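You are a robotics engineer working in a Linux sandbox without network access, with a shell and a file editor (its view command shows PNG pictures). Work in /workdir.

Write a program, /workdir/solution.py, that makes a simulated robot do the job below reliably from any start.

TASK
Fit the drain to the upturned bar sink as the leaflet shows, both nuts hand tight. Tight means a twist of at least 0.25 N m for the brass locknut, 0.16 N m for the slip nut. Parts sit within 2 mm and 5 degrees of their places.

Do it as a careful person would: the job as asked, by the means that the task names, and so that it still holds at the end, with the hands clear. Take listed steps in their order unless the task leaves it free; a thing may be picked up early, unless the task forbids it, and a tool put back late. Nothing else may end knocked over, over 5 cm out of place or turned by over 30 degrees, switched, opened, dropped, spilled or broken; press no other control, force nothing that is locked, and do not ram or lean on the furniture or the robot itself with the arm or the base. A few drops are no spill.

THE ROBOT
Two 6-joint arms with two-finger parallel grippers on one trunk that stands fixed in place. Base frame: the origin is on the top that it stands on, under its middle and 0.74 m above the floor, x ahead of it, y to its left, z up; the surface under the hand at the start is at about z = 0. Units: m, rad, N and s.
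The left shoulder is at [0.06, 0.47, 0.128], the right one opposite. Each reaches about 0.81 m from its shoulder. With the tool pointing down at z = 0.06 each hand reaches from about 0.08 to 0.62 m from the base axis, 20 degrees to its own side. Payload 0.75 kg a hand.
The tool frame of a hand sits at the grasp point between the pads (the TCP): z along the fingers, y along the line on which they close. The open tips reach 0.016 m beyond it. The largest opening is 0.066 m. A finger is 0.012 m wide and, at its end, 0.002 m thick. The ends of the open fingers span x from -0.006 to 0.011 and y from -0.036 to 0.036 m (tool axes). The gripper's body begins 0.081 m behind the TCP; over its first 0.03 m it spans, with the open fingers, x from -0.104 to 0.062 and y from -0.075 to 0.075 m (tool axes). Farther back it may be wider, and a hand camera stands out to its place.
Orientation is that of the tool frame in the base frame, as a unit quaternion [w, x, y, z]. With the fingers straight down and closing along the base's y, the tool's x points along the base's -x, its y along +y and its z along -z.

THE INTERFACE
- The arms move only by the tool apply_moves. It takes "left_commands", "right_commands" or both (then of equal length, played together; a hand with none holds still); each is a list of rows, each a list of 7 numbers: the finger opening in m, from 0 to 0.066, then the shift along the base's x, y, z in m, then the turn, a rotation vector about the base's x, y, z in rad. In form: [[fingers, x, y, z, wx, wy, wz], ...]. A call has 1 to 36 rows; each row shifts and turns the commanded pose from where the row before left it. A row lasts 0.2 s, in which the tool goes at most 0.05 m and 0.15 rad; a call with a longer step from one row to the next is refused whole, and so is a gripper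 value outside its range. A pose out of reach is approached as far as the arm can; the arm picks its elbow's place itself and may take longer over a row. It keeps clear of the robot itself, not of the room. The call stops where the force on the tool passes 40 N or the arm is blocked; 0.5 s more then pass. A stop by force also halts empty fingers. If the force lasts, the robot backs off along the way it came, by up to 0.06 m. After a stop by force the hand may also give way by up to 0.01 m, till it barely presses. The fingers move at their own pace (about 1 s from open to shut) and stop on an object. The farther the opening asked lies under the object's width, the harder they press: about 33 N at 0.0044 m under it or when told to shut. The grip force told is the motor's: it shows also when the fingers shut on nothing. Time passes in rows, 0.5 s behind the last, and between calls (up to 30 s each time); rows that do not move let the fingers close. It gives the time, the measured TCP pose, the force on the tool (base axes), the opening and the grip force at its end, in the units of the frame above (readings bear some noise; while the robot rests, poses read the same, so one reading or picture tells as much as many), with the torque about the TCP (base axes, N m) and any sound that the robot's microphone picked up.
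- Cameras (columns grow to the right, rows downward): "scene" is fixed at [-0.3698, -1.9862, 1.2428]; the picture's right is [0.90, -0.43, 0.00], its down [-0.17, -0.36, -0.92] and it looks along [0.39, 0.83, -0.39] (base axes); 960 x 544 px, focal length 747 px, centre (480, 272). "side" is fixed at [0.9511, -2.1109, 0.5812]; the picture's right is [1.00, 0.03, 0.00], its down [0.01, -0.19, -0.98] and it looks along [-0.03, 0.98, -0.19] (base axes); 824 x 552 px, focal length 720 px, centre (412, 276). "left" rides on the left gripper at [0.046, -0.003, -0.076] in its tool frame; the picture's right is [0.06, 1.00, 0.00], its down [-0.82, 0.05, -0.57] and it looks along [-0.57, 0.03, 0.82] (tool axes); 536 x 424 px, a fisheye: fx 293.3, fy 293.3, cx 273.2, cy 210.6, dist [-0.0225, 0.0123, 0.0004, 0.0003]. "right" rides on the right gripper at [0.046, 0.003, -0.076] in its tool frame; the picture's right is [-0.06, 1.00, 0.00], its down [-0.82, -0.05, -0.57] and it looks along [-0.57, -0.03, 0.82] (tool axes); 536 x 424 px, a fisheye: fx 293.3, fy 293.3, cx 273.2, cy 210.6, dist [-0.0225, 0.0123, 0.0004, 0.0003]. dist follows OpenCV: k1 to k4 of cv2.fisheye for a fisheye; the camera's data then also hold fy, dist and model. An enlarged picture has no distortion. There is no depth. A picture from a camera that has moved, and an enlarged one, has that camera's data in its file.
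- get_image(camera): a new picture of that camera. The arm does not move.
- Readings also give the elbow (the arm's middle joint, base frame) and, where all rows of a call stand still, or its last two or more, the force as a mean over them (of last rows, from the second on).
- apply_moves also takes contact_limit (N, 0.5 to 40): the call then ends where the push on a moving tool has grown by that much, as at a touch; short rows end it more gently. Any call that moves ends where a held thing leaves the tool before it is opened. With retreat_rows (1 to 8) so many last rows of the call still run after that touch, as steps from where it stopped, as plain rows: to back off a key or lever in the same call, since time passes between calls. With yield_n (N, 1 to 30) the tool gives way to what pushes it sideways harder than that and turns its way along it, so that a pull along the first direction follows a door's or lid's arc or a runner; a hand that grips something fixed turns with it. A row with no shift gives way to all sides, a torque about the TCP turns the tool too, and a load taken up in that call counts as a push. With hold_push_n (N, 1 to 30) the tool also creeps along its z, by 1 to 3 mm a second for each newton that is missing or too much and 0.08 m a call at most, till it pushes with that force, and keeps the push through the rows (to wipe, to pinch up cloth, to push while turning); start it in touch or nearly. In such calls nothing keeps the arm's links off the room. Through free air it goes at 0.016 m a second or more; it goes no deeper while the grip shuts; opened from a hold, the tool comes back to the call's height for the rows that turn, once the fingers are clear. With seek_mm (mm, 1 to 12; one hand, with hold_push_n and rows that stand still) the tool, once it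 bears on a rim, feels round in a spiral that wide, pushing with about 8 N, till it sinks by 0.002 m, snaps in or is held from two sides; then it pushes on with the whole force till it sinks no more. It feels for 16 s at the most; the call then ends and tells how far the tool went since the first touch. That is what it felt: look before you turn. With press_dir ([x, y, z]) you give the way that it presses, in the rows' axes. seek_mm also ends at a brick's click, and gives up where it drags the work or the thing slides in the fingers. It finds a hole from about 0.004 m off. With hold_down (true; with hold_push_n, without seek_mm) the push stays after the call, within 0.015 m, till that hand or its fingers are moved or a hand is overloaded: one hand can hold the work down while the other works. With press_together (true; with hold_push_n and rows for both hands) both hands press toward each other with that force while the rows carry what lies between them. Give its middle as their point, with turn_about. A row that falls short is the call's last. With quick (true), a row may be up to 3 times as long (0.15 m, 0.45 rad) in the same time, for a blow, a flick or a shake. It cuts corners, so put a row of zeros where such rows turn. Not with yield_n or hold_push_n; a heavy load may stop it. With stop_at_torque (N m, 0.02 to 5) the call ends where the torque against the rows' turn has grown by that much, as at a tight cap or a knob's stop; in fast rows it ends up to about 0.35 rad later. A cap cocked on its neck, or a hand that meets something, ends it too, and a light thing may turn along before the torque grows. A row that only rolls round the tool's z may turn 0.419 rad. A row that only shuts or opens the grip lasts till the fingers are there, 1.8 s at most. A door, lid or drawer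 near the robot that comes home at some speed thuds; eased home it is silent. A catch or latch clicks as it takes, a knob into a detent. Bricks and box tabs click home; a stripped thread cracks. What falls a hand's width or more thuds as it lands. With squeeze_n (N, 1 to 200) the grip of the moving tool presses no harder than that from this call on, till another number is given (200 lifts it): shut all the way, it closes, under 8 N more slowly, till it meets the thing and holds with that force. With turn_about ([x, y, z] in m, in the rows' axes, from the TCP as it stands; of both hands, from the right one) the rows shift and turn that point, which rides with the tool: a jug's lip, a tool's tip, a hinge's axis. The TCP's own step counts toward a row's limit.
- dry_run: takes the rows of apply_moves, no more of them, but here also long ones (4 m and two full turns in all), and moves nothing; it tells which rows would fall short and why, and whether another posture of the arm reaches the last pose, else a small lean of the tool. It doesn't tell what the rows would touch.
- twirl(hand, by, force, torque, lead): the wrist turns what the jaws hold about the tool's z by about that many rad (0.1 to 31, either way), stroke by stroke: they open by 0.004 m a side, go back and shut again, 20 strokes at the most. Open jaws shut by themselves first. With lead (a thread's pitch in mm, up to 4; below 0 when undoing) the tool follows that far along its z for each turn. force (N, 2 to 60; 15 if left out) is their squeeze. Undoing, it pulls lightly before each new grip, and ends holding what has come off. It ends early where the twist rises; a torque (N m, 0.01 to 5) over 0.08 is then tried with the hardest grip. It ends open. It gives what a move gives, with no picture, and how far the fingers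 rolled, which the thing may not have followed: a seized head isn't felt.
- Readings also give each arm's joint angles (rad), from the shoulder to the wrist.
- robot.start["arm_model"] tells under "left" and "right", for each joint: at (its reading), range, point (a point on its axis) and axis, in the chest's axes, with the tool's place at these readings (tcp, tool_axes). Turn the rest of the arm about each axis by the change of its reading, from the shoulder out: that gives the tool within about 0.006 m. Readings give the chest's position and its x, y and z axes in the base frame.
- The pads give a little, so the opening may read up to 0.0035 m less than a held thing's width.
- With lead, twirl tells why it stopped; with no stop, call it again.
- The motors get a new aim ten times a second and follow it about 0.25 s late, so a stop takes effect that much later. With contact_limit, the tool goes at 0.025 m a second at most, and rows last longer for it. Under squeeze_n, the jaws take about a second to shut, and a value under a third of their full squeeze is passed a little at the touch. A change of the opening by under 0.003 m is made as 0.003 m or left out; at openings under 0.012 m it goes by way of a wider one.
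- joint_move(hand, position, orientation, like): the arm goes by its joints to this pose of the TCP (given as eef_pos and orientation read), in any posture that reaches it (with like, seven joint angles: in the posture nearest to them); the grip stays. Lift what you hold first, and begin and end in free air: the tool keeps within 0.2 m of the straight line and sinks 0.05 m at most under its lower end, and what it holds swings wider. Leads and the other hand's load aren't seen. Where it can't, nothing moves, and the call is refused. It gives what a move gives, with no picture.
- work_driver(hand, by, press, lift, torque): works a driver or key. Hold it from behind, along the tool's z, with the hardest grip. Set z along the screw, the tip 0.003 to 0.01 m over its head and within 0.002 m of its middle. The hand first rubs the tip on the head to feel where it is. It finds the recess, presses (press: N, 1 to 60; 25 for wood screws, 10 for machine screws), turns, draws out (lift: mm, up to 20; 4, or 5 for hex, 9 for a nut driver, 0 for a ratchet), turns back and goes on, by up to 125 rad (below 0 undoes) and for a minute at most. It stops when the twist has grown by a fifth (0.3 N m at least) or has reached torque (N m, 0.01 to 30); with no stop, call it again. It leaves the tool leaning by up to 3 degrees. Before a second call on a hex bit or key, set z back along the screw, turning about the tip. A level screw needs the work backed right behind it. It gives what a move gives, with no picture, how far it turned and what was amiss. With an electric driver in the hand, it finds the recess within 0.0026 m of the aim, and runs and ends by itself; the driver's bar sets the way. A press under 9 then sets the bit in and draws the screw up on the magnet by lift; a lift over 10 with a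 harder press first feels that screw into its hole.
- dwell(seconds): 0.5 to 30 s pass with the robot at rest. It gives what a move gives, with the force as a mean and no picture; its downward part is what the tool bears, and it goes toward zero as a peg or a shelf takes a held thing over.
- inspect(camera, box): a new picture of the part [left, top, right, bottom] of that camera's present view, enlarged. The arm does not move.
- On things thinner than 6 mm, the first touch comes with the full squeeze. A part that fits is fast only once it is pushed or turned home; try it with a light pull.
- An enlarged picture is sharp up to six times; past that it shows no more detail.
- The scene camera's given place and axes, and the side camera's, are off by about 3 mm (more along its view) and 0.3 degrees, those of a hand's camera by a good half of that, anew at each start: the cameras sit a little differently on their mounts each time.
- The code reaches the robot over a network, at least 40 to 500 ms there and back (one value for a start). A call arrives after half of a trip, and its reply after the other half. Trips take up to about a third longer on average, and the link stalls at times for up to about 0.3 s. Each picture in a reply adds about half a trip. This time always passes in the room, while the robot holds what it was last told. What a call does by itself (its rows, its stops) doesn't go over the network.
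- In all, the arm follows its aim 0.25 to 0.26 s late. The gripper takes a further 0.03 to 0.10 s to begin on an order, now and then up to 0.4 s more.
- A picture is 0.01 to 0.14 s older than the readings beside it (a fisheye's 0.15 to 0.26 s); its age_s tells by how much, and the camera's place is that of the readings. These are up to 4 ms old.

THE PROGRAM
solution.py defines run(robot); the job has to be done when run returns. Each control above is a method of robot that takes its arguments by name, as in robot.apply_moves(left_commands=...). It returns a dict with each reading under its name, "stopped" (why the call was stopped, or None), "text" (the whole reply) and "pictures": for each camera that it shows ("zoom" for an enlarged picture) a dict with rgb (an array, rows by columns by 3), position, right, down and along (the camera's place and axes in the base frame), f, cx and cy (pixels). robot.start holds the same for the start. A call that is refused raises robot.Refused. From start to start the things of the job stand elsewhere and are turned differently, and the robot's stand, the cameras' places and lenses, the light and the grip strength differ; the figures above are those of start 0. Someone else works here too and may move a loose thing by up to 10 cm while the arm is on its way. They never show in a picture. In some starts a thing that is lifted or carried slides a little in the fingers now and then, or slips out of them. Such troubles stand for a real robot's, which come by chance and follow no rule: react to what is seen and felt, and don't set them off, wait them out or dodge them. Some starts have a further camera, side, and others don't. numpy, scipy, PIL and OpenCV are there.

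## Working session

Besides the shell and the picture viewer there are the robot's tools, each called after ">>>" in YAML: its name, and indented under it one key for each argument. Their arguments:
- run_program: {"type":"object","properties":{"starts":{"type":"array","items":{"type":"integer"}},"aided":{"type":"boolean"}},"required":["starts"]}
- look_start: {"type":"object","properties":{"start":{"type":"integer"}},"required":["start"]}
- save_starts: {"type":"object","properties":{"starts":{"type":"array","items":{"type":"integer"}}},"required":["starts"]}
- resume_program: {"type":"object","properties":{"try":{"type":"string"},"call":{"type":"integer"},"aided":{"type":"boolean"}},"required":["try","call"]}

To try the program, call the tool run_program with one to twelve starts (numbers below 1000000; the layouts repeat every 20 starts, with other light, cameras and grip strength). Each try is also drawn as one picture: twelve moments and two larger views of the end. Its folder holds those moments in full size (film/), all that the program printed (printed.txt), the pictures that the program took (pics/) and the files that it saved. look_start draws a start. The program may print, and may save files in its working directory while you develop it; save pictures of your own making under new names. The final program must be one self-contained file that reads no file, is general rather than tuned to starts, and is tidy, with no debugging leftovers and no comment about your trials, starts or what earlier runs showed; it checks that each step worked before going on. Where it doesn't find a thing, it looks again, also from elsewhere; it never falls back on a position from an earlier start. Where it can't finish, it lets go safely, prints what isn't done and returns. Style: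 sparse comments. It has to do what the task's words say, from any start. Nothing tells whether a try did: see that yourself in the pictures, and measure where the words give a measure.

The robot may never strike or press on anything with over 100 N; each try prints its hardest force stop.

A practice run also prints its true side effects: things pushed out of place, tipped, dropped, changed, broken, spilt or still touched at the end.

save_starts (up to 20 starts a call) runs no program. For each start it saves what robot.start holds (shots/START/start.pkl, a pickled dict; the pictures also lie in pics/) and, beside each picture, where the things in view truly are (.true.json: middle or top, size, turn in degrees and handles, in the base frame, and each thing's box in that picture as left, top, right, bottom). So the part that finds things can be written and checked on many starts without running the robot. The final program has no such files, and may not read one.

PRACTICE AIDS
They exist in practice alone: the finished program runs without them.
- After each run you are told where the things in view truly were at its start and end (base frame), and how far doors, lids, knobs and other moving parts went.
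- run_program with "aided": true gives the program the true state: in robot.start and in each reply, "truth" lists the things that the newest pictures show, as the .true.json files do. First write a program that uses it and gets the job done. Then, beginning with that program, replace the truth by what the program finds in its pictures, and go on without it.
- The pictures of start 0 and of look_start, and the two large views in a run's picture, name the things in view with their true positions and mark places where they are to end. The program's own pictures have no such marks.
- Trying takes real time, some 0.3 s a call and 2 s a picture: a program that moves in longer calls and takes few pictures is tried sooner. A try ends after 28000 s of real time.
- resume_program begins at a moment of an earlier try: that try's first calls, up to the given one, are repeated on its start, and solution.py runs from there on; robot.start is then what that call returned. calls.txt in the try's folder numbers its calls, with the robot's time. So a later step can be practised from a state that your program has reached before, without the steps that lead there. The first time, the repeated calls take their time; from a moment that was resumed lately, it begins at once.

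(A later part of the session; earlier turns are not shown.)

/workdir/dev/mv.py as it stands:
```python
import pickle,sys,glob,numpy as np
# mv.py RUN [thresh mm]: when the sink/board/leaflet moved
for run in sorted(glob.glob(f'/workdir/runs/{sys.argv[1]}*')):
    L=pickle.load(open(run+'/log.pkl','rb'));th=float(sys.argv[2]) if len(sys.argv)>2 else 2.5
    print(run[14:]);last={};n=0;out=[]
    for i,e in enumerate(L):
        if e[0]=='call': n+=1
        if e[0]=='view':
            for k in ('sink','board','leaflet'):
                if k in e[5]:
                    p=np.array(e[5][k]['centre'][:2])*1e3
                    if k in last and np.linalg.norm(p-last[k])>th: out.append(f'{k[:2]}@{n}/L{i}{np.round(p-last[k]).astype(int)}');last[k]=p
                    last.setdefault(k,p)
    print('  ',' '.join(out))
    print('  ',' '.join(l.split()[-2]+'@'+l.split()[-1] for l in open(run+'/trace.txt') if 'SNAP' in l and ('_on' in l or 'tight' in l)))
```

>>> run_program:
  starts: [112,113,114,115,116,117,118,119,120,121,122,123]
  aided: true

```text
start 112: the program ran to its end; ended at 1051 s after 579 calls; force stops 0; side effects: none; picture: runs/074_start112/film.png
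truly, at the start (base frame, m): drain gasket middle [0.211, -0.058, 0.023], turned -96.0 degrees; friction washer middle [0.201, -0.153, 0.022], turned -96.0 degrees; flanged tailpiece middle [0.378, -0.123, 0.058], turned -96.0 degrees; brass locknut middle [0.308, -0.068, 0.019], turned -96.0 degrees; slip nut middle [0.28, -0.216, 0.019], turned -131.0 degrees; upturned bar sink middle [0.302, 0.14, 0.076], turned -90.0 degrees; drain parts board middle [0.288, -0.114, 0.01], turned -96.0 degrees; sink drain leaflet middle [0.576, -0.133, 0.133], turned -92.0 degrees
truly, at the end (base frame, m): drain gasket middle [0.303, 0.14, 0.107], turned -51.0 degrees; friction washer middle [0.303, 0.14, 0.111], turned -46.0 degrees; flanged tailpiece middle [0.303, 0.14, 0.197], turned -86.0 degrees; brass locknut middle [0.302, 0.14, 0.119], turned -69.0 degrees; slip nut middle [0.302, 0.14, 0.149], turned -118.0 degrees; upturned bar sink middle [0.302, 0.14, 0.076], turned -90.0 degrees
real 1387 cpu 41 pictures 210

start 113: the program ran to its end; ended at 1074 s after 811 calls; force stops 0; side effects: none; picture: runs/074_start113/film.png
truly, at the start (base frame, m): drain gasket middle [0.261, -0.074, 0.023], turned -86.0 degrees; friction washer middle [0.268, -0.17, 0.022], turned -86.0 degrees; flanged tailpiece middle [0.437, -0.11, 0.058], turned -86.0 degrees; brass locknut middle [0.359, -0.067, 0.019], turned -86.0 degrees; slip nut middle [0.394, -0.194, 0.022], turned 92.0 degrees; upturned bar sink middle [0.352, 0.14, 0.076], turned -90.0 degrees; drain parts board middle [0.348, -0.116, 0.01], turned -86.0 degrees; sink drain leaflet middle [0.605, -0.097, 0.133], turned -87.0 degrees
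truly, at the end (base frame, m): drain gasket middle [0.351, 0.141, 0.107], turned -55.0 degrees; friction washer middle [0.35, 0.141, 0.111], turned -60.0 degrees; flanged tailpiece middle [0.35, 0.142, 0.197], turned -35.0 degrees; brass locknut middle [0.35, 0.141, 0.119], turned -47.0 degrees; slip nut middle [0.35, 0.141, 0.149], turned 54.0 degrees; upturned bar sink middle [0.35, 0.141, 0.076], turned -91.0 degrees
Trying again: the left arm was stopped in row 4 (left hand): the held thing left the tool; the commanded pose is now the measured one.
Trying again: the left arm was stopped in row 5 (left hand): the held thing left the tool; the commanded pose is now the measured one.
Trying again: the locknut has slipped out.
Trying again: the tailpiece is not to be seen in the fingers.
Trying again: the tailpiece is not to be seen in the fingers.
real 1487 cpu 58 pictures 298

start 114: the program ran to its end; ended at 1220 s after 723 calls; force stops 0; side effects: none; picture: runs/074_start114/film.png
truly, at the start (base frame, m): drain gasket middle [0.269, -0.072, 0.023], turned -90.0 degrees; friction washer middle [0.269, -0.168, 0.022], turned -90.0 degrees; flanged tailpiece middle [0.442, -0.12, 0.058], turned -90.0 degrees; brass locknut middle [0.387, -0.044, 0.019], turned 153.0 degrees; slip nut middle [0.448, -0.209, 0.022], turned 98.0 degrees; upturned bar sink middle [0.352, 0.14, 0.076], turned -90.0 degrees; drain parts board middle [0.352, -0.12, 0.01], turned -90.0 degrees; sink drain leaflet middle [0.614, -0.15, 0.133], turned -95.0 degrees
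truly, at the end (base frame, m): drain gasket middle [0.35, 0.141, 0.107], turned -47.0 degrees; friction washer middle [0.352, 0.14, 0.111], turned -34.0 degrees; flanged tailpiece middle [0.351, 0.141, 0.197], turned -99.0 degrees; brass locknut middle [0.351, 0.141, 0.119], turned 78.0 degrees; slip nut middle [0.351, 0.141, 0.149], turned 116.0 degrees; upturned bar sink middle [0.351, 0.141, 0.076], turned -90.0 degrees; drain parts board middle [0.352, -0.12, 0.01], turned -90.0 degrees
real 1571 cpu 52 pictures 248

start 115: the program ran to its end; ended at 863 s after 595 calls; force stops 0; side effects: none; picture: runs/074_start115/film.png
truly, at the start (base frame, m): drain gasket middle [0.145, -0.073, 0.023], turned -87.0 degrees; friction washer middle [0.15, -0.169, 0.022], turned -87.0 degrees; flanged tailpiece middle [0.321, -0.112, 0.058], turned -87.0 degrees; brass locknut middle [0.229, -0.104, 0.019], turned 19.0 degrees; slip nut middle [0.35, -0.203, 0.019], turned 94.0 degrees; sink drain leaflet middle [0.514, -0.097, 0.133], turned -96.0 degrees; drain parts board middle [0.231, -0.117, 0.01], turned -87.0 degrees; screen panel middle [0.76, 0.37, 0.149], turned -90.0 degrees; upturned bar sink middle [0.252, 0.14, 0.076], turned -90.0 degrees
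truly, at the end (base frame, m): drain gasket middle [0.251, 0.141, 0.107], turned -68.0 degrees; friction washer middle [0.251, 0.142, 0.111], turned -39.0 degrees; flanged tailpiece middle [0.251, 0.141, 0.197], turned -85.0 degrees; brass locknut middle [0.251, 0.141, 0.119], turned 7.0 degrees; slip nut middle [0.251, 0.141, 0.149], turned 160.0 degrees; upturned bar sink middle [0.251, 0.141, 0.076], turned -90.0 degrees
real 1262 cpu 45 pictures 211

start 116: the program ran to its end; ended at 966 s after 609 calls; force stops 0; side effects: none; picture: runs/074_start116/film.png
truly, at the start (base frame, m): drain gasket middle [0.163, -0.065, 0.023], turned -87.0 degrees; friction washer middle [0.167, -0.161, 0.022], turned -87.0 degrees; flanged tailpiece middle [0.338, -0.105, 0.058], turned -87.0 degrees; brass locknut middle [0.368, -0.202, 0.015], turned 25.0 degrees; slip nut middle [0.254, -0.049, 0.022], turned -122.0 degrees; upturned bar sink middle [0.252, 0.14, 0.076], turned -90.0 degrees; drain parts board middle [0.248, -0.109, 0.01], turned -87.0 degrees; sink drain leaflet middle [0.522, -0.15, 0.133], turned -90.0 degrees
truly, at the end (base frame, m): drain gasket middle [0.248, 0.144, 0.107], turned -56.0 degrees; friction washer middle [0.249, 0.143, 0.111], turned -45.0 degrees; flanged tailpiece middle [0.25, 0.144, 0.197], turned -79.0 degrees; brass locknut middle [0.249, 0.144, 0.119], turned 40.0 degrees; slip nut middle [0.249, 0.144, 0.149], turned 179.0 degrees; upturned bar sink middle [0.249, 0.144, 0.076], turned -91.0 degrees; sink drain leaflet middle [0.522, -0.15, 0.133], turned -90.0 degrees
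real 1352 cpu 47 pictures 220

start 117: the program ran to its end; ended at 1052 s after 715 calls; force stops 0; side effects: none; picture: runs/074_start117/film.png
truly, at the start (base frame, m): drain gasket middle [0.269, -0.122, 0.023], turned -90.0 degrees; friction washer middle [0.269, -0.218, 0.022], turned -90.0 degrees; flanged tailpiece middle [0.442, -0.17, 0.058], turned -90.0 degrees; brass locknut middle [0.352, -0.089, 0.019], turned 166.0 degrees; slip nut middle [0.364, -0.248, 0.022], turned -156.0 degrees; drain parts board middle [0.352, -0.17, 0.01], turned -90.0 degrees; sink drain leaflet middle [0.613, -0.195, 0.133], turned -92.0 degrees
truly, at the end (base frame, m): drain gasket middle [0.352, 0.091, 0.107], turned -49.0 degrees; friction washer middle [0.351, 0.092, 0.111], turned -43.0 degrees; flanged tailpiece middle [0.351, 0.091, 0.197], turned -44.0 degrees; brass locknut middle [0.351, 0.091, 0.119], turned -156.0 degrees; slip nut middle [0.351, 0.091, 0.149], turned -121.0 degrees; drain parts board middle [0.352, -0.17, 0.01], turned -90.0 degrees; upturned bar sink middle [0.351, 0.091, 0.076], turned -90.0 degrees
Trying again: the right hand does not get down to its place.
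Trying again: the slip nut is not where it was.
real 1473 cpu 53 pictures 271

start 118: the program ran to its end; ended at 1127 s after 591 calls; force stops 0; side effects: none; picture: runs/074_start118/film.png
truly, at the start (base frame, m): drain gasket middle [0.213, -0.058, 0.023], turned -92.0 degrees; friction washer middle [0.21, -0.153, 0.022], turned -92.0 degrees; flanged tailpiece middle [0.384, -0.112, 0.058], turned -92.0 degrees; brass locknut middle [0.311, -0.061, 0.019], turned -92.0 degrees; slip nut middle [0.418, -0.044, 0.022], turned -122.0 degrees; upturned bar sink middle [0.302, 0.14, 0.076], turned -90.0 degrees; drain parts board middle [0.294, -0.108, 0.01], turned -92.0 degrees; sink drain leaflet middle [0.572, -0.15, 0.133], turned -90.0 degrees
truly, at the end (base frame, m): drain gasket middle [0.301, 0.14, 0.107], turned -51.0 degrees; friction washer middle [0.301, 0.141, 0.111], turned -36.0 degrees; flanged tailpiece middle [0.302, 0.141, 0.197], turned -84.0 degrees; brass locknut middle [0.302, 0.141, 0.119], turned -62.0 degrees; slip nut middle [0.302, 0.141, 0.149], turned -145.0 degrees; upturned bar sink middle [0.302, 0.141, 0.076], turned -90.0 degrees
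Trying again: the slip nut is not where it was.
real 1442 cpu 47 pictures 223

start 119: the program ran to its end; ended at 927 s after 630 calls; force stops 0; side effects: none; picture: runs/074_start119/film.png
truly, at the start (base frame, m): drain gasket middle [0.207, -0.062, 0.023], turned -94.0 degrees; friction washer middle [0.201, -0.158, 0.022], turned -94.0 degrees; flanged tailpiece middle [0.377, -0.121, 0.058], turned -94.0 degrees; brass locknut middle [0.406, -0.19, 0.019], turned 79.0 degrees; slip nut middle [0.403, -0.06, 0.022], turned 91.0 degrees; upturned bar sink middle [0.302, 0.14, 0.076], turned -90.0 degrees; sink drain leaflet middle [0.581, -0.198, 0.133], turned -91.0 degrees; drain parts board middle [0.287, -0.116, 0.01], turned -94.0 degrees
truly, at the end (base frame, m): drain gasket middle [0.301, 0.142, 0.107], turned -43.0 degrees; friction washer middle [0.299, 0.142, 0.111], turned -46.0 degrees; flanged tailpiece middle [0.299, 0.143, 0.197], turned -86.0 degrees; brass locknut middle [0.3, 0.143, 0.119], turned 83.0 degrees; slip nut middle [0.3, 0.143, 0.149], turned 115.0 degrees; upturned bar sink middle [0.3, 0.143, 0.076], turned -90.0 degrees; sink drain leaflet middle [0.581, -0.198, 0.133], turned -91.0 degrees
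real 1341 cpu 45 pictures 225

start 120: the program ran to its end; ended at 922 s after 585 calls; force stops 0; side effects: none; picture: runs/074_start120/film.png
truly, at the start (base frame, m): drain gasket middle [0.285, -0.182, 0.023], turned -87.0 degrees; friction washer middle [0.289, -0.278, 0.022], turned -87.0 degrees; flanged tailpiece middle [0.46, -0.223, 0.058], turned -87.0 degrees; brass locknut middle [0.4, -0.145, 0.019], turned 95.0 degrees; slip nut middle [0.434, -0.305, 0.022], turned -133.0 degrees; drain parts board middle [0.37, -0.227, 0.01], turned -87.0 degrees; sink drain leaflet middle [0.628, -0.242, 0.133], turned -90.0 degrees; upturned bar sink middle [0.352, 0.04, 0.076], turned -90.0 degrees
truly, at the end (base frame, m): drain gasket middle [0.349, 0.042, 0.107], turned -112.0 degrees; friction washer middle [0.35, 0.042, 0.111], turned -45.0 degrees; flanged tailpiece middle [0.35, 0.043, 0.197], turned -37.0 degrees; brass locknut middle [0.35, 0.042, 0.119], turned 131.0 degrees; slip nut middle [0.35, 0.042, 0.149], turned -65.0 degrees; drain parts board middle [0.37, -0.227, 0.01], turned -88.0 degrees; sink drain leaflet middle [0.628, -0.242, 0.133], turned -90.0 degrees
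real 1313 cpu 44 pictures 219

start 121: the program ran to its end; ended at 1017 s after 653 calls; force stops 0; side effects: none; picture: runs/074_start121/film.png
truly, at the start (base frame, m): drain gasket middle [0.107, -0.115, 0.023], turned -91.0 degrees; friction washer middle [0.105, -0.211, 0.022], turned -91.0 degrees; flanged tailpiece middle [0.279, -0.166, 0.058], turned -91.0 degrees; brass locknut middle [0.289, -0.098, 0.019], turned 178.0 degrees; slip nut middle [0.181, -0.236, 0.022], turned -80.0 degrees; sink drain leaflet middle [0.469, -0.214, 0.133], turned -91.0 degrees
truly, at the end (base frame, m): drain gasket middle [0.202, 0.089, 0.107], turned -104.0 degrees; friction washer middle [0.202, 0.09, 0.111], turned -36.0 degrees; flanged tailpiece middle [0.203, 0.09, 0.197], turned -61.0 degrees; brass locknut middle [0.203, 0.089, 0.119], turned 149.0 degrees; slip nut middle [0.203, 0.089, 0.149], turned -58.0 degrees; sink drain leaflet middle [0.469, -0.214, 0.133], turned -91.0 degrees; drain parts board middle [0.189, -0.165, 0.01], turned -91.0 degrees
Trying again: the left arm was stopped in row 4 (left hand): the held thing left the tool; the commanded pose is now the measured one.
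Trying again: the slip nut is not where it was.
real 1425 cpu 51 pictures 249

start 122: the program ran to its end; ended at 932 s after 585 calls; force stops 0; side effects: none; picture: runs/074_start122/film.png
truly, at the start (base frame, m): drain gasket middle [0.117, -0.133, 0.023], turned -87.0 degrees; friction washer middle [0.123, -0.228, 0.022], turned -87.0 degrees; flanged tailpiece middle [0.292, -0.17, 0.058], turned -87.0 degrees; brass locknut middle [0.322, -0.098, 0.019], turned -96.0 degrees; slip nut middle [0.265, -0.25, 0.022], turned 81.0 degrees; sink drain leaflet middle [0.472, -0.2, 0.133], turned -90.0 degrees; drain parts board middle [0.203, -0.176, 0.01], turned -87.0 degrees
truly, at the end (base frame, m): drain gasket middle [0.201, 0.09, 0.107], turned -107.0 degrees; friction washer middle [0.202, 0.09, 0.111], turned -35.0 degrees; flanged tailpiece middle [0.202, 0.09, 0.197], turned -57.0 degrees; brass locknut middle [0.202, 0.091, 0.119], turned -147.0 degrees; slip nut middle [0.202, 0.091, 0.149], turned 150.0 degrees; sink drain leaflet middle [0.472, -0.2, 0.133], turned -90.0 degrees; drain parts board middle [0.203, -0.176, 0.01], turned -87.0 degrees
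real 1328 cpu 46 pictures 219

start 123: the program ran to its end; ended at 910 s after 655 calls; force stops 0; side effects: none; picture: runs/074_start123/film.png
truly, at the start (base frame, m): drain gasket middle [0.194, -0.105, 0.023], turned -78.0 degrees; friction washer middle [0.213, -0.199, 0.022], turned -78.0 degrees; flanged tailpiece middle [0.373, -0.116, 0.058], turned -78.0 degrees; brass locknut middle [0.372, -0.044, 0.019], turned 84.0 degrees; slip nut middle [0.314, -0.216, 0.022], turned 168.0 degrees; upturned bar sink middle [0.302, 0.14, 0.076], turned -90.0 degrees; drain parts board middle [0.285, -0.135, 0.01], turned -78.0 degrees; sink drain leaflet middle [0.546, -0.107, 0.133], turned -91.0 degrees
truly, at the end (base frame, m): drain gasket middle [0.301, 0.143, 0.108], turned -51.0 degrees; friction washer middle [0.3, 0.142, 0.111], turned -37.0 degrees; flanged tailpiece middle [0.299, 0.143, 0.197], turned -72.0 degrees; brass locknut middle [0.299, 0.143, 0.119], turned 81.0 degrees; slip nut middle [0.299, 0.143, 0.149], turned 172.0 degrees; upturned bar sink middle [0.299, 0.143, 0.076], turned -90.0 degrees; drain parts board middle [0.283, -0.136, 0.01], turned -78.0 degrees
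real 1347 cpu 45 pictures 238
```

```bash
cd /workdir; cat dev/st.sh; for s in runs/074_*; do echo $s; tail -1 $s/trace.txt | cut -c1-330; grep -i "tight\|felt" $s/trace.txt | cut -c1-120 | tail -3; grep -c "IN?" $s/trace.txt; done; grep -n "note(" dev/m_top.py
```

```text
#!/bin/bash
# st.sh RUN : short account of each start
cd /workdir/dev; python3 mv.py $1 4 | sed 's/\(bo\|le\)@[^]]*\] *//g' > /tmp/mv.txt
for r in ../runs/$1_*; do n=$(basename $r); grep -A2 -x $n /tmp/mv.txt | tr -s ' \n' ' '; echo; t=$r/trace.txt
echo "   drain: $(grep 'on drain' $t | sed 's/slip nut/slip/' | awk '{printf "%s %s/%s%s ", substr($6,1,4),$7,$8,($NF=="0)"?"":"^" $NF)}')"
echo "   sinkmin $(grep '] sink' $t | awk '{print $5}' | sort -n | head -3 | tr '\n' ' ') ins $(grep -c 'IN?' $t) relay $(grep -c relay $t) lock $(grep -B6 'SNAP lock_tight' $t | grep felt | tail -2 | awk '{printf "%s ",$5}') slip $(grep -B6 'SNAP slip_tight' $t | grep felt | tail -2 | awk '{printf "%s ",$5}') fric $(grep -o 'friction \[.*' $t | head -1 | cut -c10-)"
grep -E "FAILED|STOP" $t | grep -v "torque grew" | cut -c1-120 | head -12 | sed 's/^/   /'; done
runs/074_start112
[579 L1141 1051s] END [([0.303, 0.14, 0.107], [0.105, 0.11], 0), ([0.303, 0.14, 0.111], [0.11, 0.113], 0), ([0.302, 0.14, 0.119], [0.113, 0.126], 0), ([0.303, 0.14, 0.197], [0.143, 0.251], 0), ([0.302, 0.14, 0.149], [0.139, 0.158], 0)] ([0.302, 0.14, 0.076], [0.0, 0.151], 0)
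[272 L581 501s] SNAP lock_tight 272
[575 L1134 1038s]    felt 0.68 48.60
[578 L1140 1044s] SNAP slip_tight 578
2
runs/074_start113
[811 L1632 1074s] END [([0.351, 0.141, 0.107], [0.105, 0.11], 0), ([0.35, 0.141, 0.111], [0.11, 0.113], 0), ([0.35, 0.141, 0.119], [0.113, 0.126], 0), ([0.35, 0.142, 0.197], [0.143, 0.251], 0), ([0.35, 0.141, 0.149], [0.139, 0.158], 0)] ([0.35, 0.141, 0.076], [0.0, 0.151], 0)
[805 L1623 1063s]    felt 0.50 48.80
[807 L1625 1065s]    felt 0.52 48.60
[810 L1631 1068s] SNAP slip_tight 810
3
runs/074_start114
[723 L1358 1220s] END [([0.35, 0.141, 0.107], [0.105, 0.11], 0), ([0.352, 0.14, 0.111], [0.11, 0.113], 0), ([0.351, 0.141, 0.119], [0.113, 0.126], 0), ([0.351, 0.141, 0.197], [0.143, 0.251], 0), ([0.351, 0.141, 0.149], [0.139, 0.158], 0)] ([0.351, 0.141, 0.076], [0.0, 0.151], 0)
[717 L1349 1207s]    felt 0.46 48.80
[719 L1351 1210s]    felt 0.78 48.80
[722 L1357 1214s] SNAP slip_tight 722
2
runs/074_start115
[595 L1163 863s] END [([0.251, 0.141, 0.107], [0.105, 0.11], 0), ([0.251, 0.142, 0.111], [0.11, 0.113], 0), ([0.251, 0.141, 0.119], [0.113, 0.126], 0), ([0.251, 0.141, 0.197], [0.143, 0.251], 0), ([0.251, 0.141, 0.149], [0.139, 0.158], 0)] ([0.251, 0.141, 0.076], [0.0, 0.151], 0)
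[589 L1154 852s]    felt 0.42 50.00
[591 L1156 854s]    felt 0.53 50.00
[594 L1162 858s] SNAP slip_tight 594
2
runs/074_start116
[609 L1188 966s] END [([0.248, 0.144, 0.107], [0.105, 0.11], 0), ([0.249, 0.143, 0.111], [0.11, 0.113], 0), ([0.249, 0.144, 0.119], [0.113, 0.126], 0), ([0.25, 0.144, 0.197], [0.143, 0.251], 0), ([0.249, 0.144, 0.149], [0.139, 0.158], 0)] ([0.249, 0.144, 0.076], [0.0, 0.151], 0)
[603 L1179 953s]    felt 0.39 49.40
[605 L1181 956s]    felt 0.89 49.40
[608 L1187 960s] SNAP slip_tight 608
2
runs/074_start117
[715 L1450 1052s] END [([0.352, 0.091, 0.107], [0.105, 0.11], 0), ([0.351, 0.092, 0.111], [0.11, 0.113], 0), ([0.351, 0.091, 0.119], [0.113, 0.126], 0), ([0.351, 0.091, 0.197], [0.143, 0.251], 0), ([0.351, 0.091, 0.149], [0.139, 0.158], 0)] ([0.351, 0.091, 0.076], [0.0, 0.151], 0)
[709 L1441 1041s]    felt 0.48 49.00
[711 L1443 1043s]    felt 0.70 49.00
[714 L1449 1047s] SNAP slip_tight 714
3
runs/074_start118
[591 L1213 1126s] END [([0.301, 0.14, 0.107], [0.105, 0.11], 0), ([0.301, 0.141, 0.111], [0.11, 0.113], 0), ([0.302, 0.141, 0.119], [0.113, 0.126], 0), ([0.302, 0.141, 0.197], [0.143, 0.251], 0), ([0.302, 0.141, 0.149], [0.139, 0.158], 0)] ([0.302, 0.141, 0.076], [0.0, 0.151], 0)
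[264 L560 511s] SNAP lock_tight 264
[587 L1206 1116s]    felt 0.78 48.80
[590 L1212 1121s] SNAP slip_tight 590
2
runs/074_start119
[630 L1223 927s] END [([0.301, 0.142, 0.107], [0.105, 0.11], 0), ([0.299, 0.142, 0.111], [0.11, 0.113], 0), ([0.3, 0.143, 0.119], [0.113, 0.126], 0), ([0.299, 0.143, 0.197], [0.143, 0.251], 0), ([0.3, 0.143, 0.149], [0.139, 0.158], 0)] ([0.3, 0.143, 0.076], [0.0, 0.151], 0)
[624 L1214 915s]    felt 0.38 48.50
[626 L1216 918s]    felt 0.76 48.80
[629 L1222 922s] SNAP slip_tight 629
2
runs/074_start120
[585 L1164 922s] END [([0.349, 0.042, 0.107], [0.105, 0.11], 0), ([0.35, 0.042, 0.111], [0.11, 0.113], 0), ([0.35, 0.042, 0.119], [0.113, 0.126], 0), ([0.35, 0.043, 0.197], [0.143, 0.251], 0), ([0.35, 0.042, 0.149], [0.139, 0.158], 0)] ([0.35, 0.042, 0.076], [0.0, 0.151], 0)
[579 L1155 910s]    felt 0.38 48.70
[581 L1157 913s]    felt 0.57 48.70
[584 L1163 917s] SNAP slip_tight 584
2
runs/074_start121
[653 L1314 1016s] END [([0.202, 0.089, 0.107], [0.105, 0.11], 0), ([0.202, 0.09, 0.111], [0.11, 0.113], 0), ([0.203, 0.089, 0.119], [0.113, 0.126], 0), ([0.203, 0.09, 0.197], [0.143, 0.251], 0), ([0.203, 0.089, 0.149], [0.139, 0.158], 0)] ([0.203, 0.089, 0.076], [0.0, 0.151], 0)
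[359 L766 549s] SNAP lock_tight 359
[648 L1306 1004s]    felt 0.89 48.90
[651 L1312 1009s] SNAP slip_tight 651
2
runs/074_start122
[585 L1178 932s] END [([0.201, 0.09, 0.107], [0.105, 0.11], 0), ([0.202, 0.09, 0.111], [0.11, 0.113], 0), ([0.202, 0.091, 0.119], [0.113, 0.126], 0), ([0.202, 0.09, 0.197], [0.143, 0.251], 0), ([0.202, 0.091, 0.149], [0.139, 0.158], 0)] ([0.202, 0.091, 0.076], [0.0, 0.151], 0)
[269 L565 441s] SNAP lock_tight 269
[581 L1171 922s]    felt 0.75 48.80
[584 L1177 926s] SNAP slip_tight 584
2
runs/074_start123
[655 L1294 910s] END [([0.301, 0.143, 0.108], [0.105, 0.11], 0), ([0.3, 0.142, 0.111], [0.11, 0.113], 0), ([0.299, 0.143, 0.119], [0.113, 0.126], 0), ([0.299, 0.143, 0.197], [0.143, 0.251], 0), ([0.299, 0.143, 0.149], [0.139, 0.158], 0)] ([0.299, 0.143, 0.076], [0.0, 0.151], 0)
[649 L1285 899s]    felt 0.43 48.60
[651 L1287 902s]    felt 0.86 48.80
[654 L1293 905s] SNAP slip_tight 654
2
27:        note("  on drain", part.name, support, shows, E[:3, 3] * 1e3, np.degrees(E[:2, 2]), np.array([f[1] for f in fits]) * 100, tr(part.name))
81:            note("    ring", tr("gasket"), self.hand.width * 1e3)
93:                note("    ring", tr("gasket"))
103:        note("  nut", E[:3, 3] * 1e3, share, support, "S", S[:3, 3] * 1e3, "miss", (T[:3, 3] - apply(self.hand.pose, 0.016 * UP if part is self.locknut else part.hold(0.62)[:3, 3])) * 1e3, tr(part.name) and (tr(part.name)[1][1], TRUTH[part.name.split()[-1]]['yaw'], tr("sink")[0][:2]))
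117:        note("   felt", self.hand.torque[2], self.hand.width * 1e3)
183:                note("   swung", hand.torque[2] - idle[k], hand.force)
260:                note("FAILED", reason)
```

View /workdir/runs/074_start123/film.png

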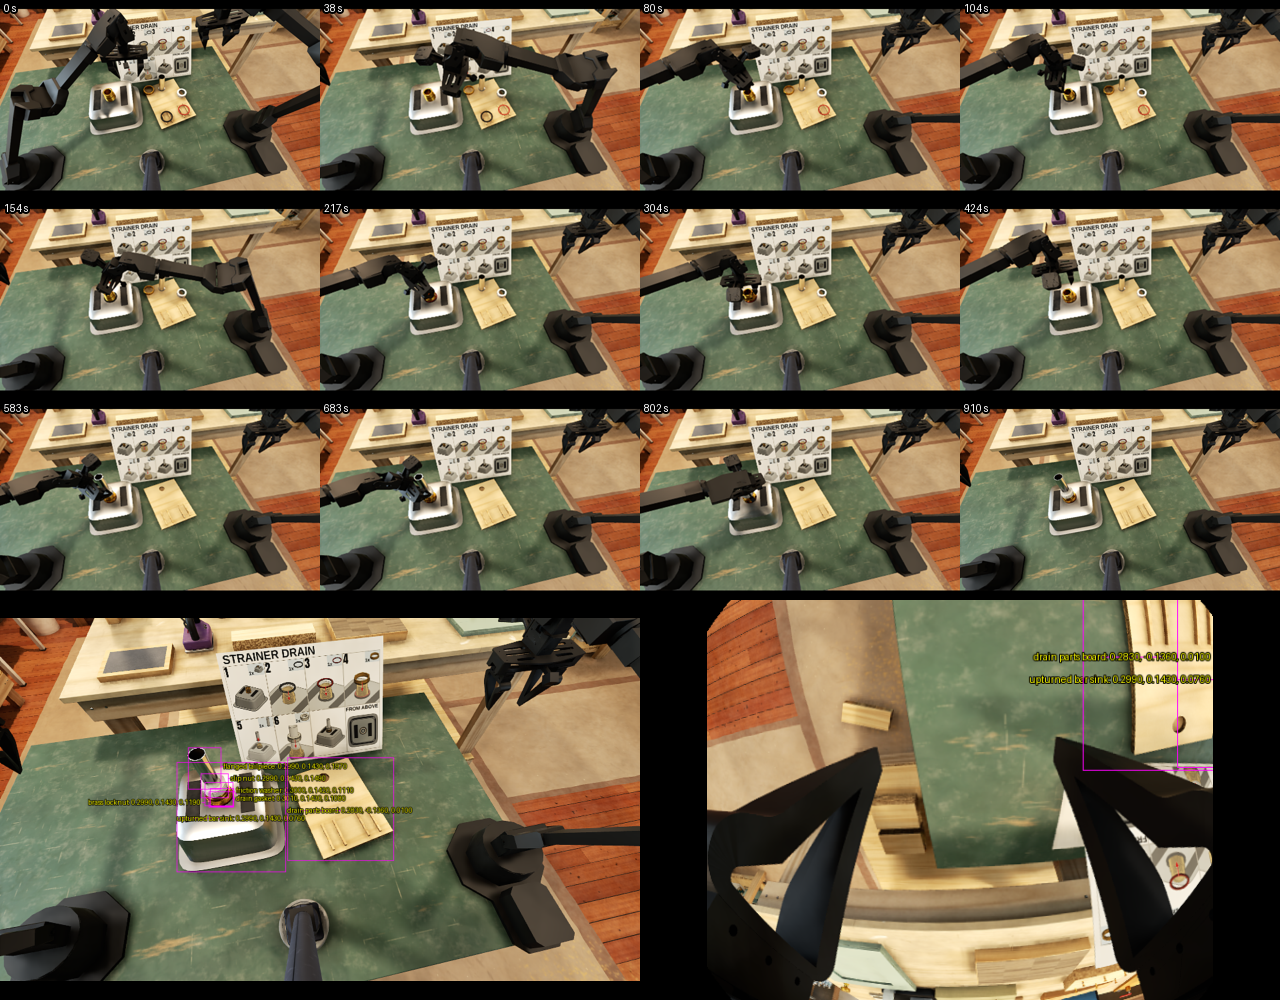

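```bash
cd /workdir; dev/st.sh 074 2>&1 | cut -c1-260
```

```text
074_start112 gask_on@81 wash_on@125 lock_on@172 lock_tight@272 tail_on@324 slip_on@402 slip_tight@578 
   drain: gask 0.58/0.99 wash 0.57/1.00 lock 0.65/0.54 tail 0.60/0.99 slip 0.43/0.34 
   sinkmin 0.59 0.60 0.61  ins 2 relay 1 lock 0.44 0.73  slip 0.68  fric [0.6 0.7 0.8 0.8 0.7 1. ] [1.  0.6 0.6 0.5 0.7 1. ]
074_start113 gask_on@160 wash_on@205 lock_on@310 lock_tight@409 tail_on@554 slip_on@636 slip_tight@810 
   drain: gask 0.85/0.73^20) gask 0.76/0.71^22) gask 0.66/1.00 wash 0.80/1.00 lock 0.36/0.48 lock 0.28/0.53 lock 0.23/0.56 lock 0.80/0.55 tail 0.67/1.00 slip 0.65/0.35 
   sinkmin 0.47 0.66 0.67  ins 3 relay 2 lock 0.50 0.59  slip 0.50 0.52  fric [0.7 0.6 0.6 0.7 0.7 0.8] [0.4 0.6 0.4 0.8 0.7 0.8]
   [223 L526 229s] STOP stopped in row 4 (left hand): the held thing left the tool; the commanded pose is now the measured 
   [223 L526 229s] FAILED the left arm was stopped in row 4 (left hand): the held thing left the tool; the commanded pose i
   [248 L567 264s] STOP stopped in row 5 (left hand): the held thing left the tool; the commanded pose is now the measured 
   [248 L567 264s] FAILED the left arm was stopped in row 5 (left hand): the held thing left the tool; the commanded pose i
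   [250 L569 269s] FAILED the locknut has slipped out
   [436 L951 558s] FAILED the tailpiece is not to be seen in the fingers
   [478 L1040 615s] FAILED the tailpiece is not to be seen in the fingers
074_start114 gask_on@79 wash_on@149 lock_on@225 lock_tight@365 tail_on@445 slip_on@522 slip_tight@722 
   drain: gask 0.63/1.00 wash 0.59/0.99 lock 0.71/0.24 tail 0.69/0.99 slip 0.71/0.58 
   sinkmin 0.61 0.67 0.67  ins 2 relay 4 lock 0.24 0.61  slip 0.46 0.78  fric [0.6 0.7 0.9 0.8 0.7 0.8] [0.7 0.6 0.4 0.8 0.7 0.4]
074_start115 gask_on@79 wash_on@123 lock_on@164 lock_tight@256 tail_on@312 slip_on@392 slip_tight@594 
   drain: gask 0.54/0.95 wash 0.59/1.00 lock 0.79/0.65 tail 0.71/0.96 slip 0.75/0.53 
   sinkmin 0.45 0.65 0.66  ins 2 relay 1 lock 0.33 0.53  slip 0.42 0.53  fric [0.5 0.5 0.6 0.8 0.7 0.4] [0.8 0.6 0.4 0.6 0.7 1. ]
074_start116 si@607/L1183[-3 4] gask_on@84 wash_on@126 lock_on@195 lock_tight@305 tail_on@358 slip_on@408 slip_tight@608 
   drain: gask 0.56/0.98 wash 0.62/0.99 lock 0.76/0.64 tail 0.66/0.99 slip 0.78/0.49 
   sinkmin 0.69 0.69 0.70  ins 2 relay 1 lock 0.49 0.64  slip 0.39 0.89  fric [0.6 0.7 0.7 0.8 0.7 1. ] [0.6 0.6 0.4 0.8 0.7 1. ]
074_start117 gask_on@77 wash_on@160 lock_on@202 lock_tight@296 tail_on@418 slip_on@526 slip_tight@714 
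   drain: gask 0.61/0.99 wash 0.85/1.00^17) wash 0.61/0.98 lock 0.77/0.39 tail 0.77/0.99 slip 0.48/0.38 
   sinkmin 0.61 0.72 0.72  ins 3 relay 2 lock 0.50 0.66  slip 0.48 0.70  fric [0.6 0.7 0.7 0.8 0.7 0.5] [0.7 0.8 0.7 0.8 0.7 1. ]
   [381 L834 545s] FAILED the right hand does not get down to its place
   [447 L975 625s] FAILED the slip nut is not where it was
074_start118 gask_on@77 wash_on@119 lock_on@164 lock_tight@264 tail_on@311 slip_on@372 slip_tight@590 
   drain: gask 0.63/0.95 wash 0.53/1.00 lock 0.68/0.67 tail 0.56/0.99 slip 0.50/0.48 
   sinkmin 0.50 0.59 0.61  ins 2 relay 1 lock 0.19 0.55  slip 0.78  fric [0.4 0.7 0.5 0.8 0.7 0.4] [0.9 0.5 0.4 0.8 0.7 0.7]
   [317 L679 595s] FAILED the slip nut is not where it was
074_start119 gask_on@80 wash_on@128 lock_on@198 lock_tight@300 tail_on@354 slip_on@437 slip_tight@629 
   drain: gask 0.68/0.99 wash 0.67/1.00 lock 0.78/0.58 tail 0.74/0.99 slip 0.67/0.19 
   sinkmin 0.62 0.69 0.70  ins 2 relay 2 lock 0.42 0.67  slip 0.38 0.76  fric [0.7 0.5 0.5 0.8 0.7 0.4] [0.5 0.7 0.5 0.8 0.7 0.9]
074_start120 gask_on@94 wash_on@137 lock_on@186 lock_tight@294 tail_on@340 slip_on@396 slip_tight@584 
   drain: gask 0.64/1.00 wash 0.55/1.00 lock 0.81/0.49 tail 0.63/0.99 slip 0.53/0.32 
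   sinkmin 0.53 0.61 0.63  ins 2 relay 1 lock 0.26 0.51  slip 0.38 0.57  fric [0.8 0.6 0.4 0.8 0.7 1. ] [0.5 0.8 1.  0.8 0.4 1. ]
074_start121 gask_on@151 wash_on@194 lock_on@265 lock_tight@359 tail_on@411 slip_on@470 slip_tight@651 
   drain: gask 0.86/0.92^20) gask 0.60/0.93^16) gask 0.70/0.94 wash 0.64/1.00 lock 0.81/0.65 tail 0.71/0.99 slip 0.61/0.45 
   sinkmin 0.64 0.71 0.72  ins 2 relay 0 lock 0.13 0.51  slip 0.89  fric [0.5 0.6 0.8 0.8 0.7 1. ] [0.7 0.6 0.5 0.8 0.7 1. ]
   [212 L498 269s] STOP stopped in row 4 (left hand): the held thing left the tool; the commanded pose is now the measured 
   [212 L498 269s] FAILED the left arm was stopped in row 4 (left hand): the held thing left the tool; the commanded pose i
   [415 L888 620s] FAILED the slip nut is not where it was
074_start122 gask_on@78 wash_on@132 lock_on@183 lock_tight@269 tail_on@322 slip_on@377 slip_tight@584 
   drain: gask 0.69/1.00 wash 0.61/1.00 lock 0.74/0.64 tail 0.69/0.99 slip 0.66/0.53 
   sinkmin 0.59 0.65 0.65  ins 2 relay 1 lock 0.50 0.62  slip 0.75  fric [0.4 0.6 0.7 0.8 0.7 0.4] [0.6 0.6 0.6 0.8 0.7 0.8]
074_start123 si@547/L1135[-3 3] gask_on@117 wash_on@160 lock_on@208 lock_tight@308 tail_on@361 slip_on@439 slip_tight@654 
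   drain: gask 0.68/0.80^15) gask 0.67/0.99 wash 0.66/1.00 lock 0.81/0.44 tail 0.72/0.99 slip 0.66/0.23 
   sinkmin 0.61 0.62 0.63  ins 2 relay 1 lock 0.46 0.55  slip 0.43 0.86  fric [0.4 0.6 0.6 0.8 0.7 0.4] [0.5 0.6 0.4 0.8 0.7 1. ]
```

```bash
cd /workdir; grep -n -B7 -A9 "tailpiece is not to be seen in" runs/074_start113/trace.txt | cut -c1-200; grep -n -B14 -A3 "does not get down" runs/074_start117/trace.txt | cut -c1-200
```

```text
237-[419 L892 540s]   sight 0.81 [ 428.2 -109.6  112.4] 0.75 err (array([-9.4,  0.8,  0.4]), 0) F [ 1.4 -2.8  3.4]
238-[425 L898 547s]   down [ 1.3 -0.3  3.7] [ 1.8 -4.   3.4]
239-[426 L901 547s]   sight 0.77 [ 428.  -108.7  112.2] 0.46 err (array([-9.4,  1.4,  0.2]), 0) F [ 1.8 -4.   3.4]
240-[426 L901 547s]   off [-4.1  1.4 -1.6] [ 2.1 -0.7  4. ]
241-[430 L910 552s]   held 0.74 [-17.1   1.7 -16.5] [-47.3   1.6] 30.40
242-[433 L915 558s]   held 0.73 [-17.3   0.9 -16.4] [-47.1   1.1] 30.40
243-[435 L945 558s] sink 0.47 [486.7 -44.2 176.5] [ 1.1  4.4 91.5]
244:[436 L951 558s] FAILED the tailpiece is not to be seen in the fingers
245-[439 L956 567s]   held 0.74 [-16.2   1.2 -17.6] [-46.5   1.1] 30.00
246-[449 L966 578s]   down [-0.2  0.9 -1. ] [ 1.9 -5.1  8.7]
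247-[451 L968 582s] plan tailpiece 0.63 right 34.38 30.70
248-[456 L977 592s]   sight 0.75 [ 324.  -111.9  119. ] 0.41 err (array([-7.1,  3.5, -1. ]), 0) F [-0.7  1.7  3.7]
249-[458 L981 594s]   sight 0.78 [ 324.2 -112.   119.1] 0.45 err (array([-7. ,  3.4, -0.9]), 0) F [-0.8  1.3  4.7]
250-[460 L985 595s]   sight 0.80 [ 324.2 -112.3  119.1] 0.39 err (array([-7. ,  3. , -0.9]), 0) F [-1.1  1.1  4.2]
251-[462 L989 597s]   sight 0.78 [ 324.4 -112.5  118.9] 0.55 err (array([-7.1,  2.6, -1.1]), 0) F [ 0.6 -0.5  4.7]
252-[468 L995 605s]   down [0.3 0.3 0.6] [-2.2 -4.   0.5]
253-[469 L998 605s]   sight 0.74 [ 325.  -112.5  119.4] 0.78 err (array([-6.8,  2.4, -0.6]), 0) F [-2.2 -4.   0.5]
254-[469 L998 605s]   off [-1.1 -0.4 -0.5] [ 0.7 -0.   1. ]
255-[472 L1006 608s]   held 0.82 [-15.6  -0.2 -24.1] [-34.   -0.1] 30.00
256-[475 L1011 615s]   held 0.83 [-15.5  -0.2 -24.2] [-33.9  -0.1] 30.00
257-[477 L1034 615s] sink 0.74 [345.  140.2 153.2] [   0.1    0.1 -179.7]
258:[478 L1040 615s] FAILED the tailpiece is not to be seen in the fingers
259-[481 L1045 623s]   held 0.78 [-15.1   0.2 -24.3] [-33.6   0.2] 30.00
260-[486 L1050 630s]   down [-0.2  0.3 -0.5] [0.9 0.3 3. ]
261-[488 L1052 633s] plan tailpiece 0.30 left 17.19 -62.05
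262-[493 L1061 642s]   sight 0.75 [335.  -54.5 120.6] 0.28 err (array([-10.2,   0.6,   0.6]), 0) F [-6.9 12.6 -3.9]
263-[495 L1065 644s]   sight 0.76 [334.9 -54.6 120.3] 0.28 err (array([-10.3,   0.6,   0.3]), 0) F [  8.9 -17.    2.7]
264-[497 L1069 645s]   sight 0.74 [334.9 -54.7 120.4] 0.27 err (array([-10.3,   0.5,   0.4]), 0) F [ 10.1 -16.5   3.2]
265-[499 L1073 648s]   sight 0.69 [335.  -54.4 119.7] 0.36 err (array([-10.2,   0.8,  -0.3]), 0) F [ 3.7 -6.7  3. ]
266-[505 L1079 655s]   down [ 0.6  0.4 -0.8] [ 0.1 -2.5  3.6]
267-[506 L1082 655s]   sight 0.70 [335.2 -54.7 120.4] 0.44 err (array([-10.1,   0.6,   0.4]), 0) F [ 0.1 -2.5  3.6]
202-[355 L769 525s]   rel [0.9 0.4 1. ] [-7.7  3. ] 0.75 0.74 H [40.3 -0.  51.9] S [349.9  88.1 150.8] [-0.1 -0.2] F [ 4.5 10.   1.5]
203-[357 L774 526s]   rel [ 1.3 -1.7  0.1] [-8.   3.6] 0.74 0.71 H [40.3 -0.  52. ] S [350.3  88.2 149.8] [ 0.  -0.1] F [ 5.8 11.9  3. ]
204-[359 L779 528s]   rel [ 1.8 -2.   0.6] [-8.3  3.7] 0.76 0.74 H [40.3 -0.1 52. ] S [350.4  88.3 149.8] [ 0.1 -0. ] F [-1.4 -4.1 -4.8]
205-[361 L784 530s]   rel [3.1 0.7 2. ] [-8.3  2.9] 0.75 0.75 H [40.3 -0.  51.9] S [350.1  87.8 150.6] [-0.1 -0.3] F [3.8 8.6 1.2]
206-[363 L789 531s]   rel [2.6 0.6 6.7] [-8.2  2.8] 0.75 0.72 H [40.3 -0.  52. ] S [349.8  88.  150.7] [-0.1 -0.2] F [-0.6 -2.6 -3.3]
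207-[365 L794 533s]   rel [ 0.1 -2.7  1.1] [-7.7  3.7] 0.71 0.72 H [40.3 -0.  52. ] S [350.1  88.3 150. ] [ 0.  -0.1] F [4.2 8.5 2.7]
208-[367 L799 534s]   rel [ 2.5 -1.7  2.2] [-8.3  3.4] 0.71 0.74 H [40.3 -0.  52. ] S [350.2  88.  150.5] [-0.1 -0.1] F [3.1 6.6 2.3]
209-[369 L804 536s]   rel [ 3.  -0.3  2.3] [-8.3  3. ] 0.73 0.73 H [40.3 -0.  52. ] S [350.   88.  150.9] [-0.1 -0.3] F [3.2 6.8 1.6]
210-[371 L809 538s]   rel [ 1.5 -2.6  1.4] [-8.1  3.7] 0.73 0.73 H [40.3 -0.1 52. ] S [350.   88.3 149.9] [ 0.  -0.1] F [ 1.5  2.4 -1.4]
211-[373 L814 539s]   rel [ 0.6 -1.   2. ] [-8.   3.3] 0.74 0.75 H [40.3 -0.  51.9] S [350.2  88.4 149.9] [ 0.  -0.1] F [ 0.7  3.  -0.3]
212-[375 L819 541s]   rel [3.6 1.  2.7] [-8.6  2.7] 0.76 0.74 H [40.3 -0.  51.9] S [349.9  87.4 149.7] [-0.3 -0.3] F [3.4 8.4 3.3]
213-[377 L824 542s]   rel [1.3 0.7 3.4] [-8.   2.7] 0.76 0.74 H [40.3 -0.  52. ] S [349.9  87.8 151. ] [-0.2 -0.3] F [-2.3 -4.1 -5.5]
214-[379 L829 544s]   rel [ 2.2 -2.   3.4] [-8.2  3.4] 0.71 0.75 H [40.3 -0.  51.9] S [349.8  87.9 151. ] [-0.2 -0.3] F [-3.  -5.8 -5.3]
215-[381 L834 545s]   rel [ 2.1 -2.1  2.6] [-8.3  3.5] 0.71 0.71 H [40.3 -0.1 51.9] S [350.1  88.  150.2] [-0.1 -0.2] F [4.  8.9 3.6]
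216:[381 L834 545s] FAILED the right hand does not get down to its place
217-[384 L839 550s]   held 0.79 [-27.7  -0.3 -33.2] [-39.   -0.2] 30.10
218-[386 L845 550s] sink 0.81 [349.8  87.6 152.7] [-0.3 -0.5 -0.1]
219-[387 L849 550s]   rel [ 0.2 -1.4 41.9] [-5.3  2.3] 0.75 0.84 H [40.3 -0.1 51.8] S [349.3  87.1 153.5] [-0.4 -0.6] F [ -6.5 -14.4  -5.9]
```

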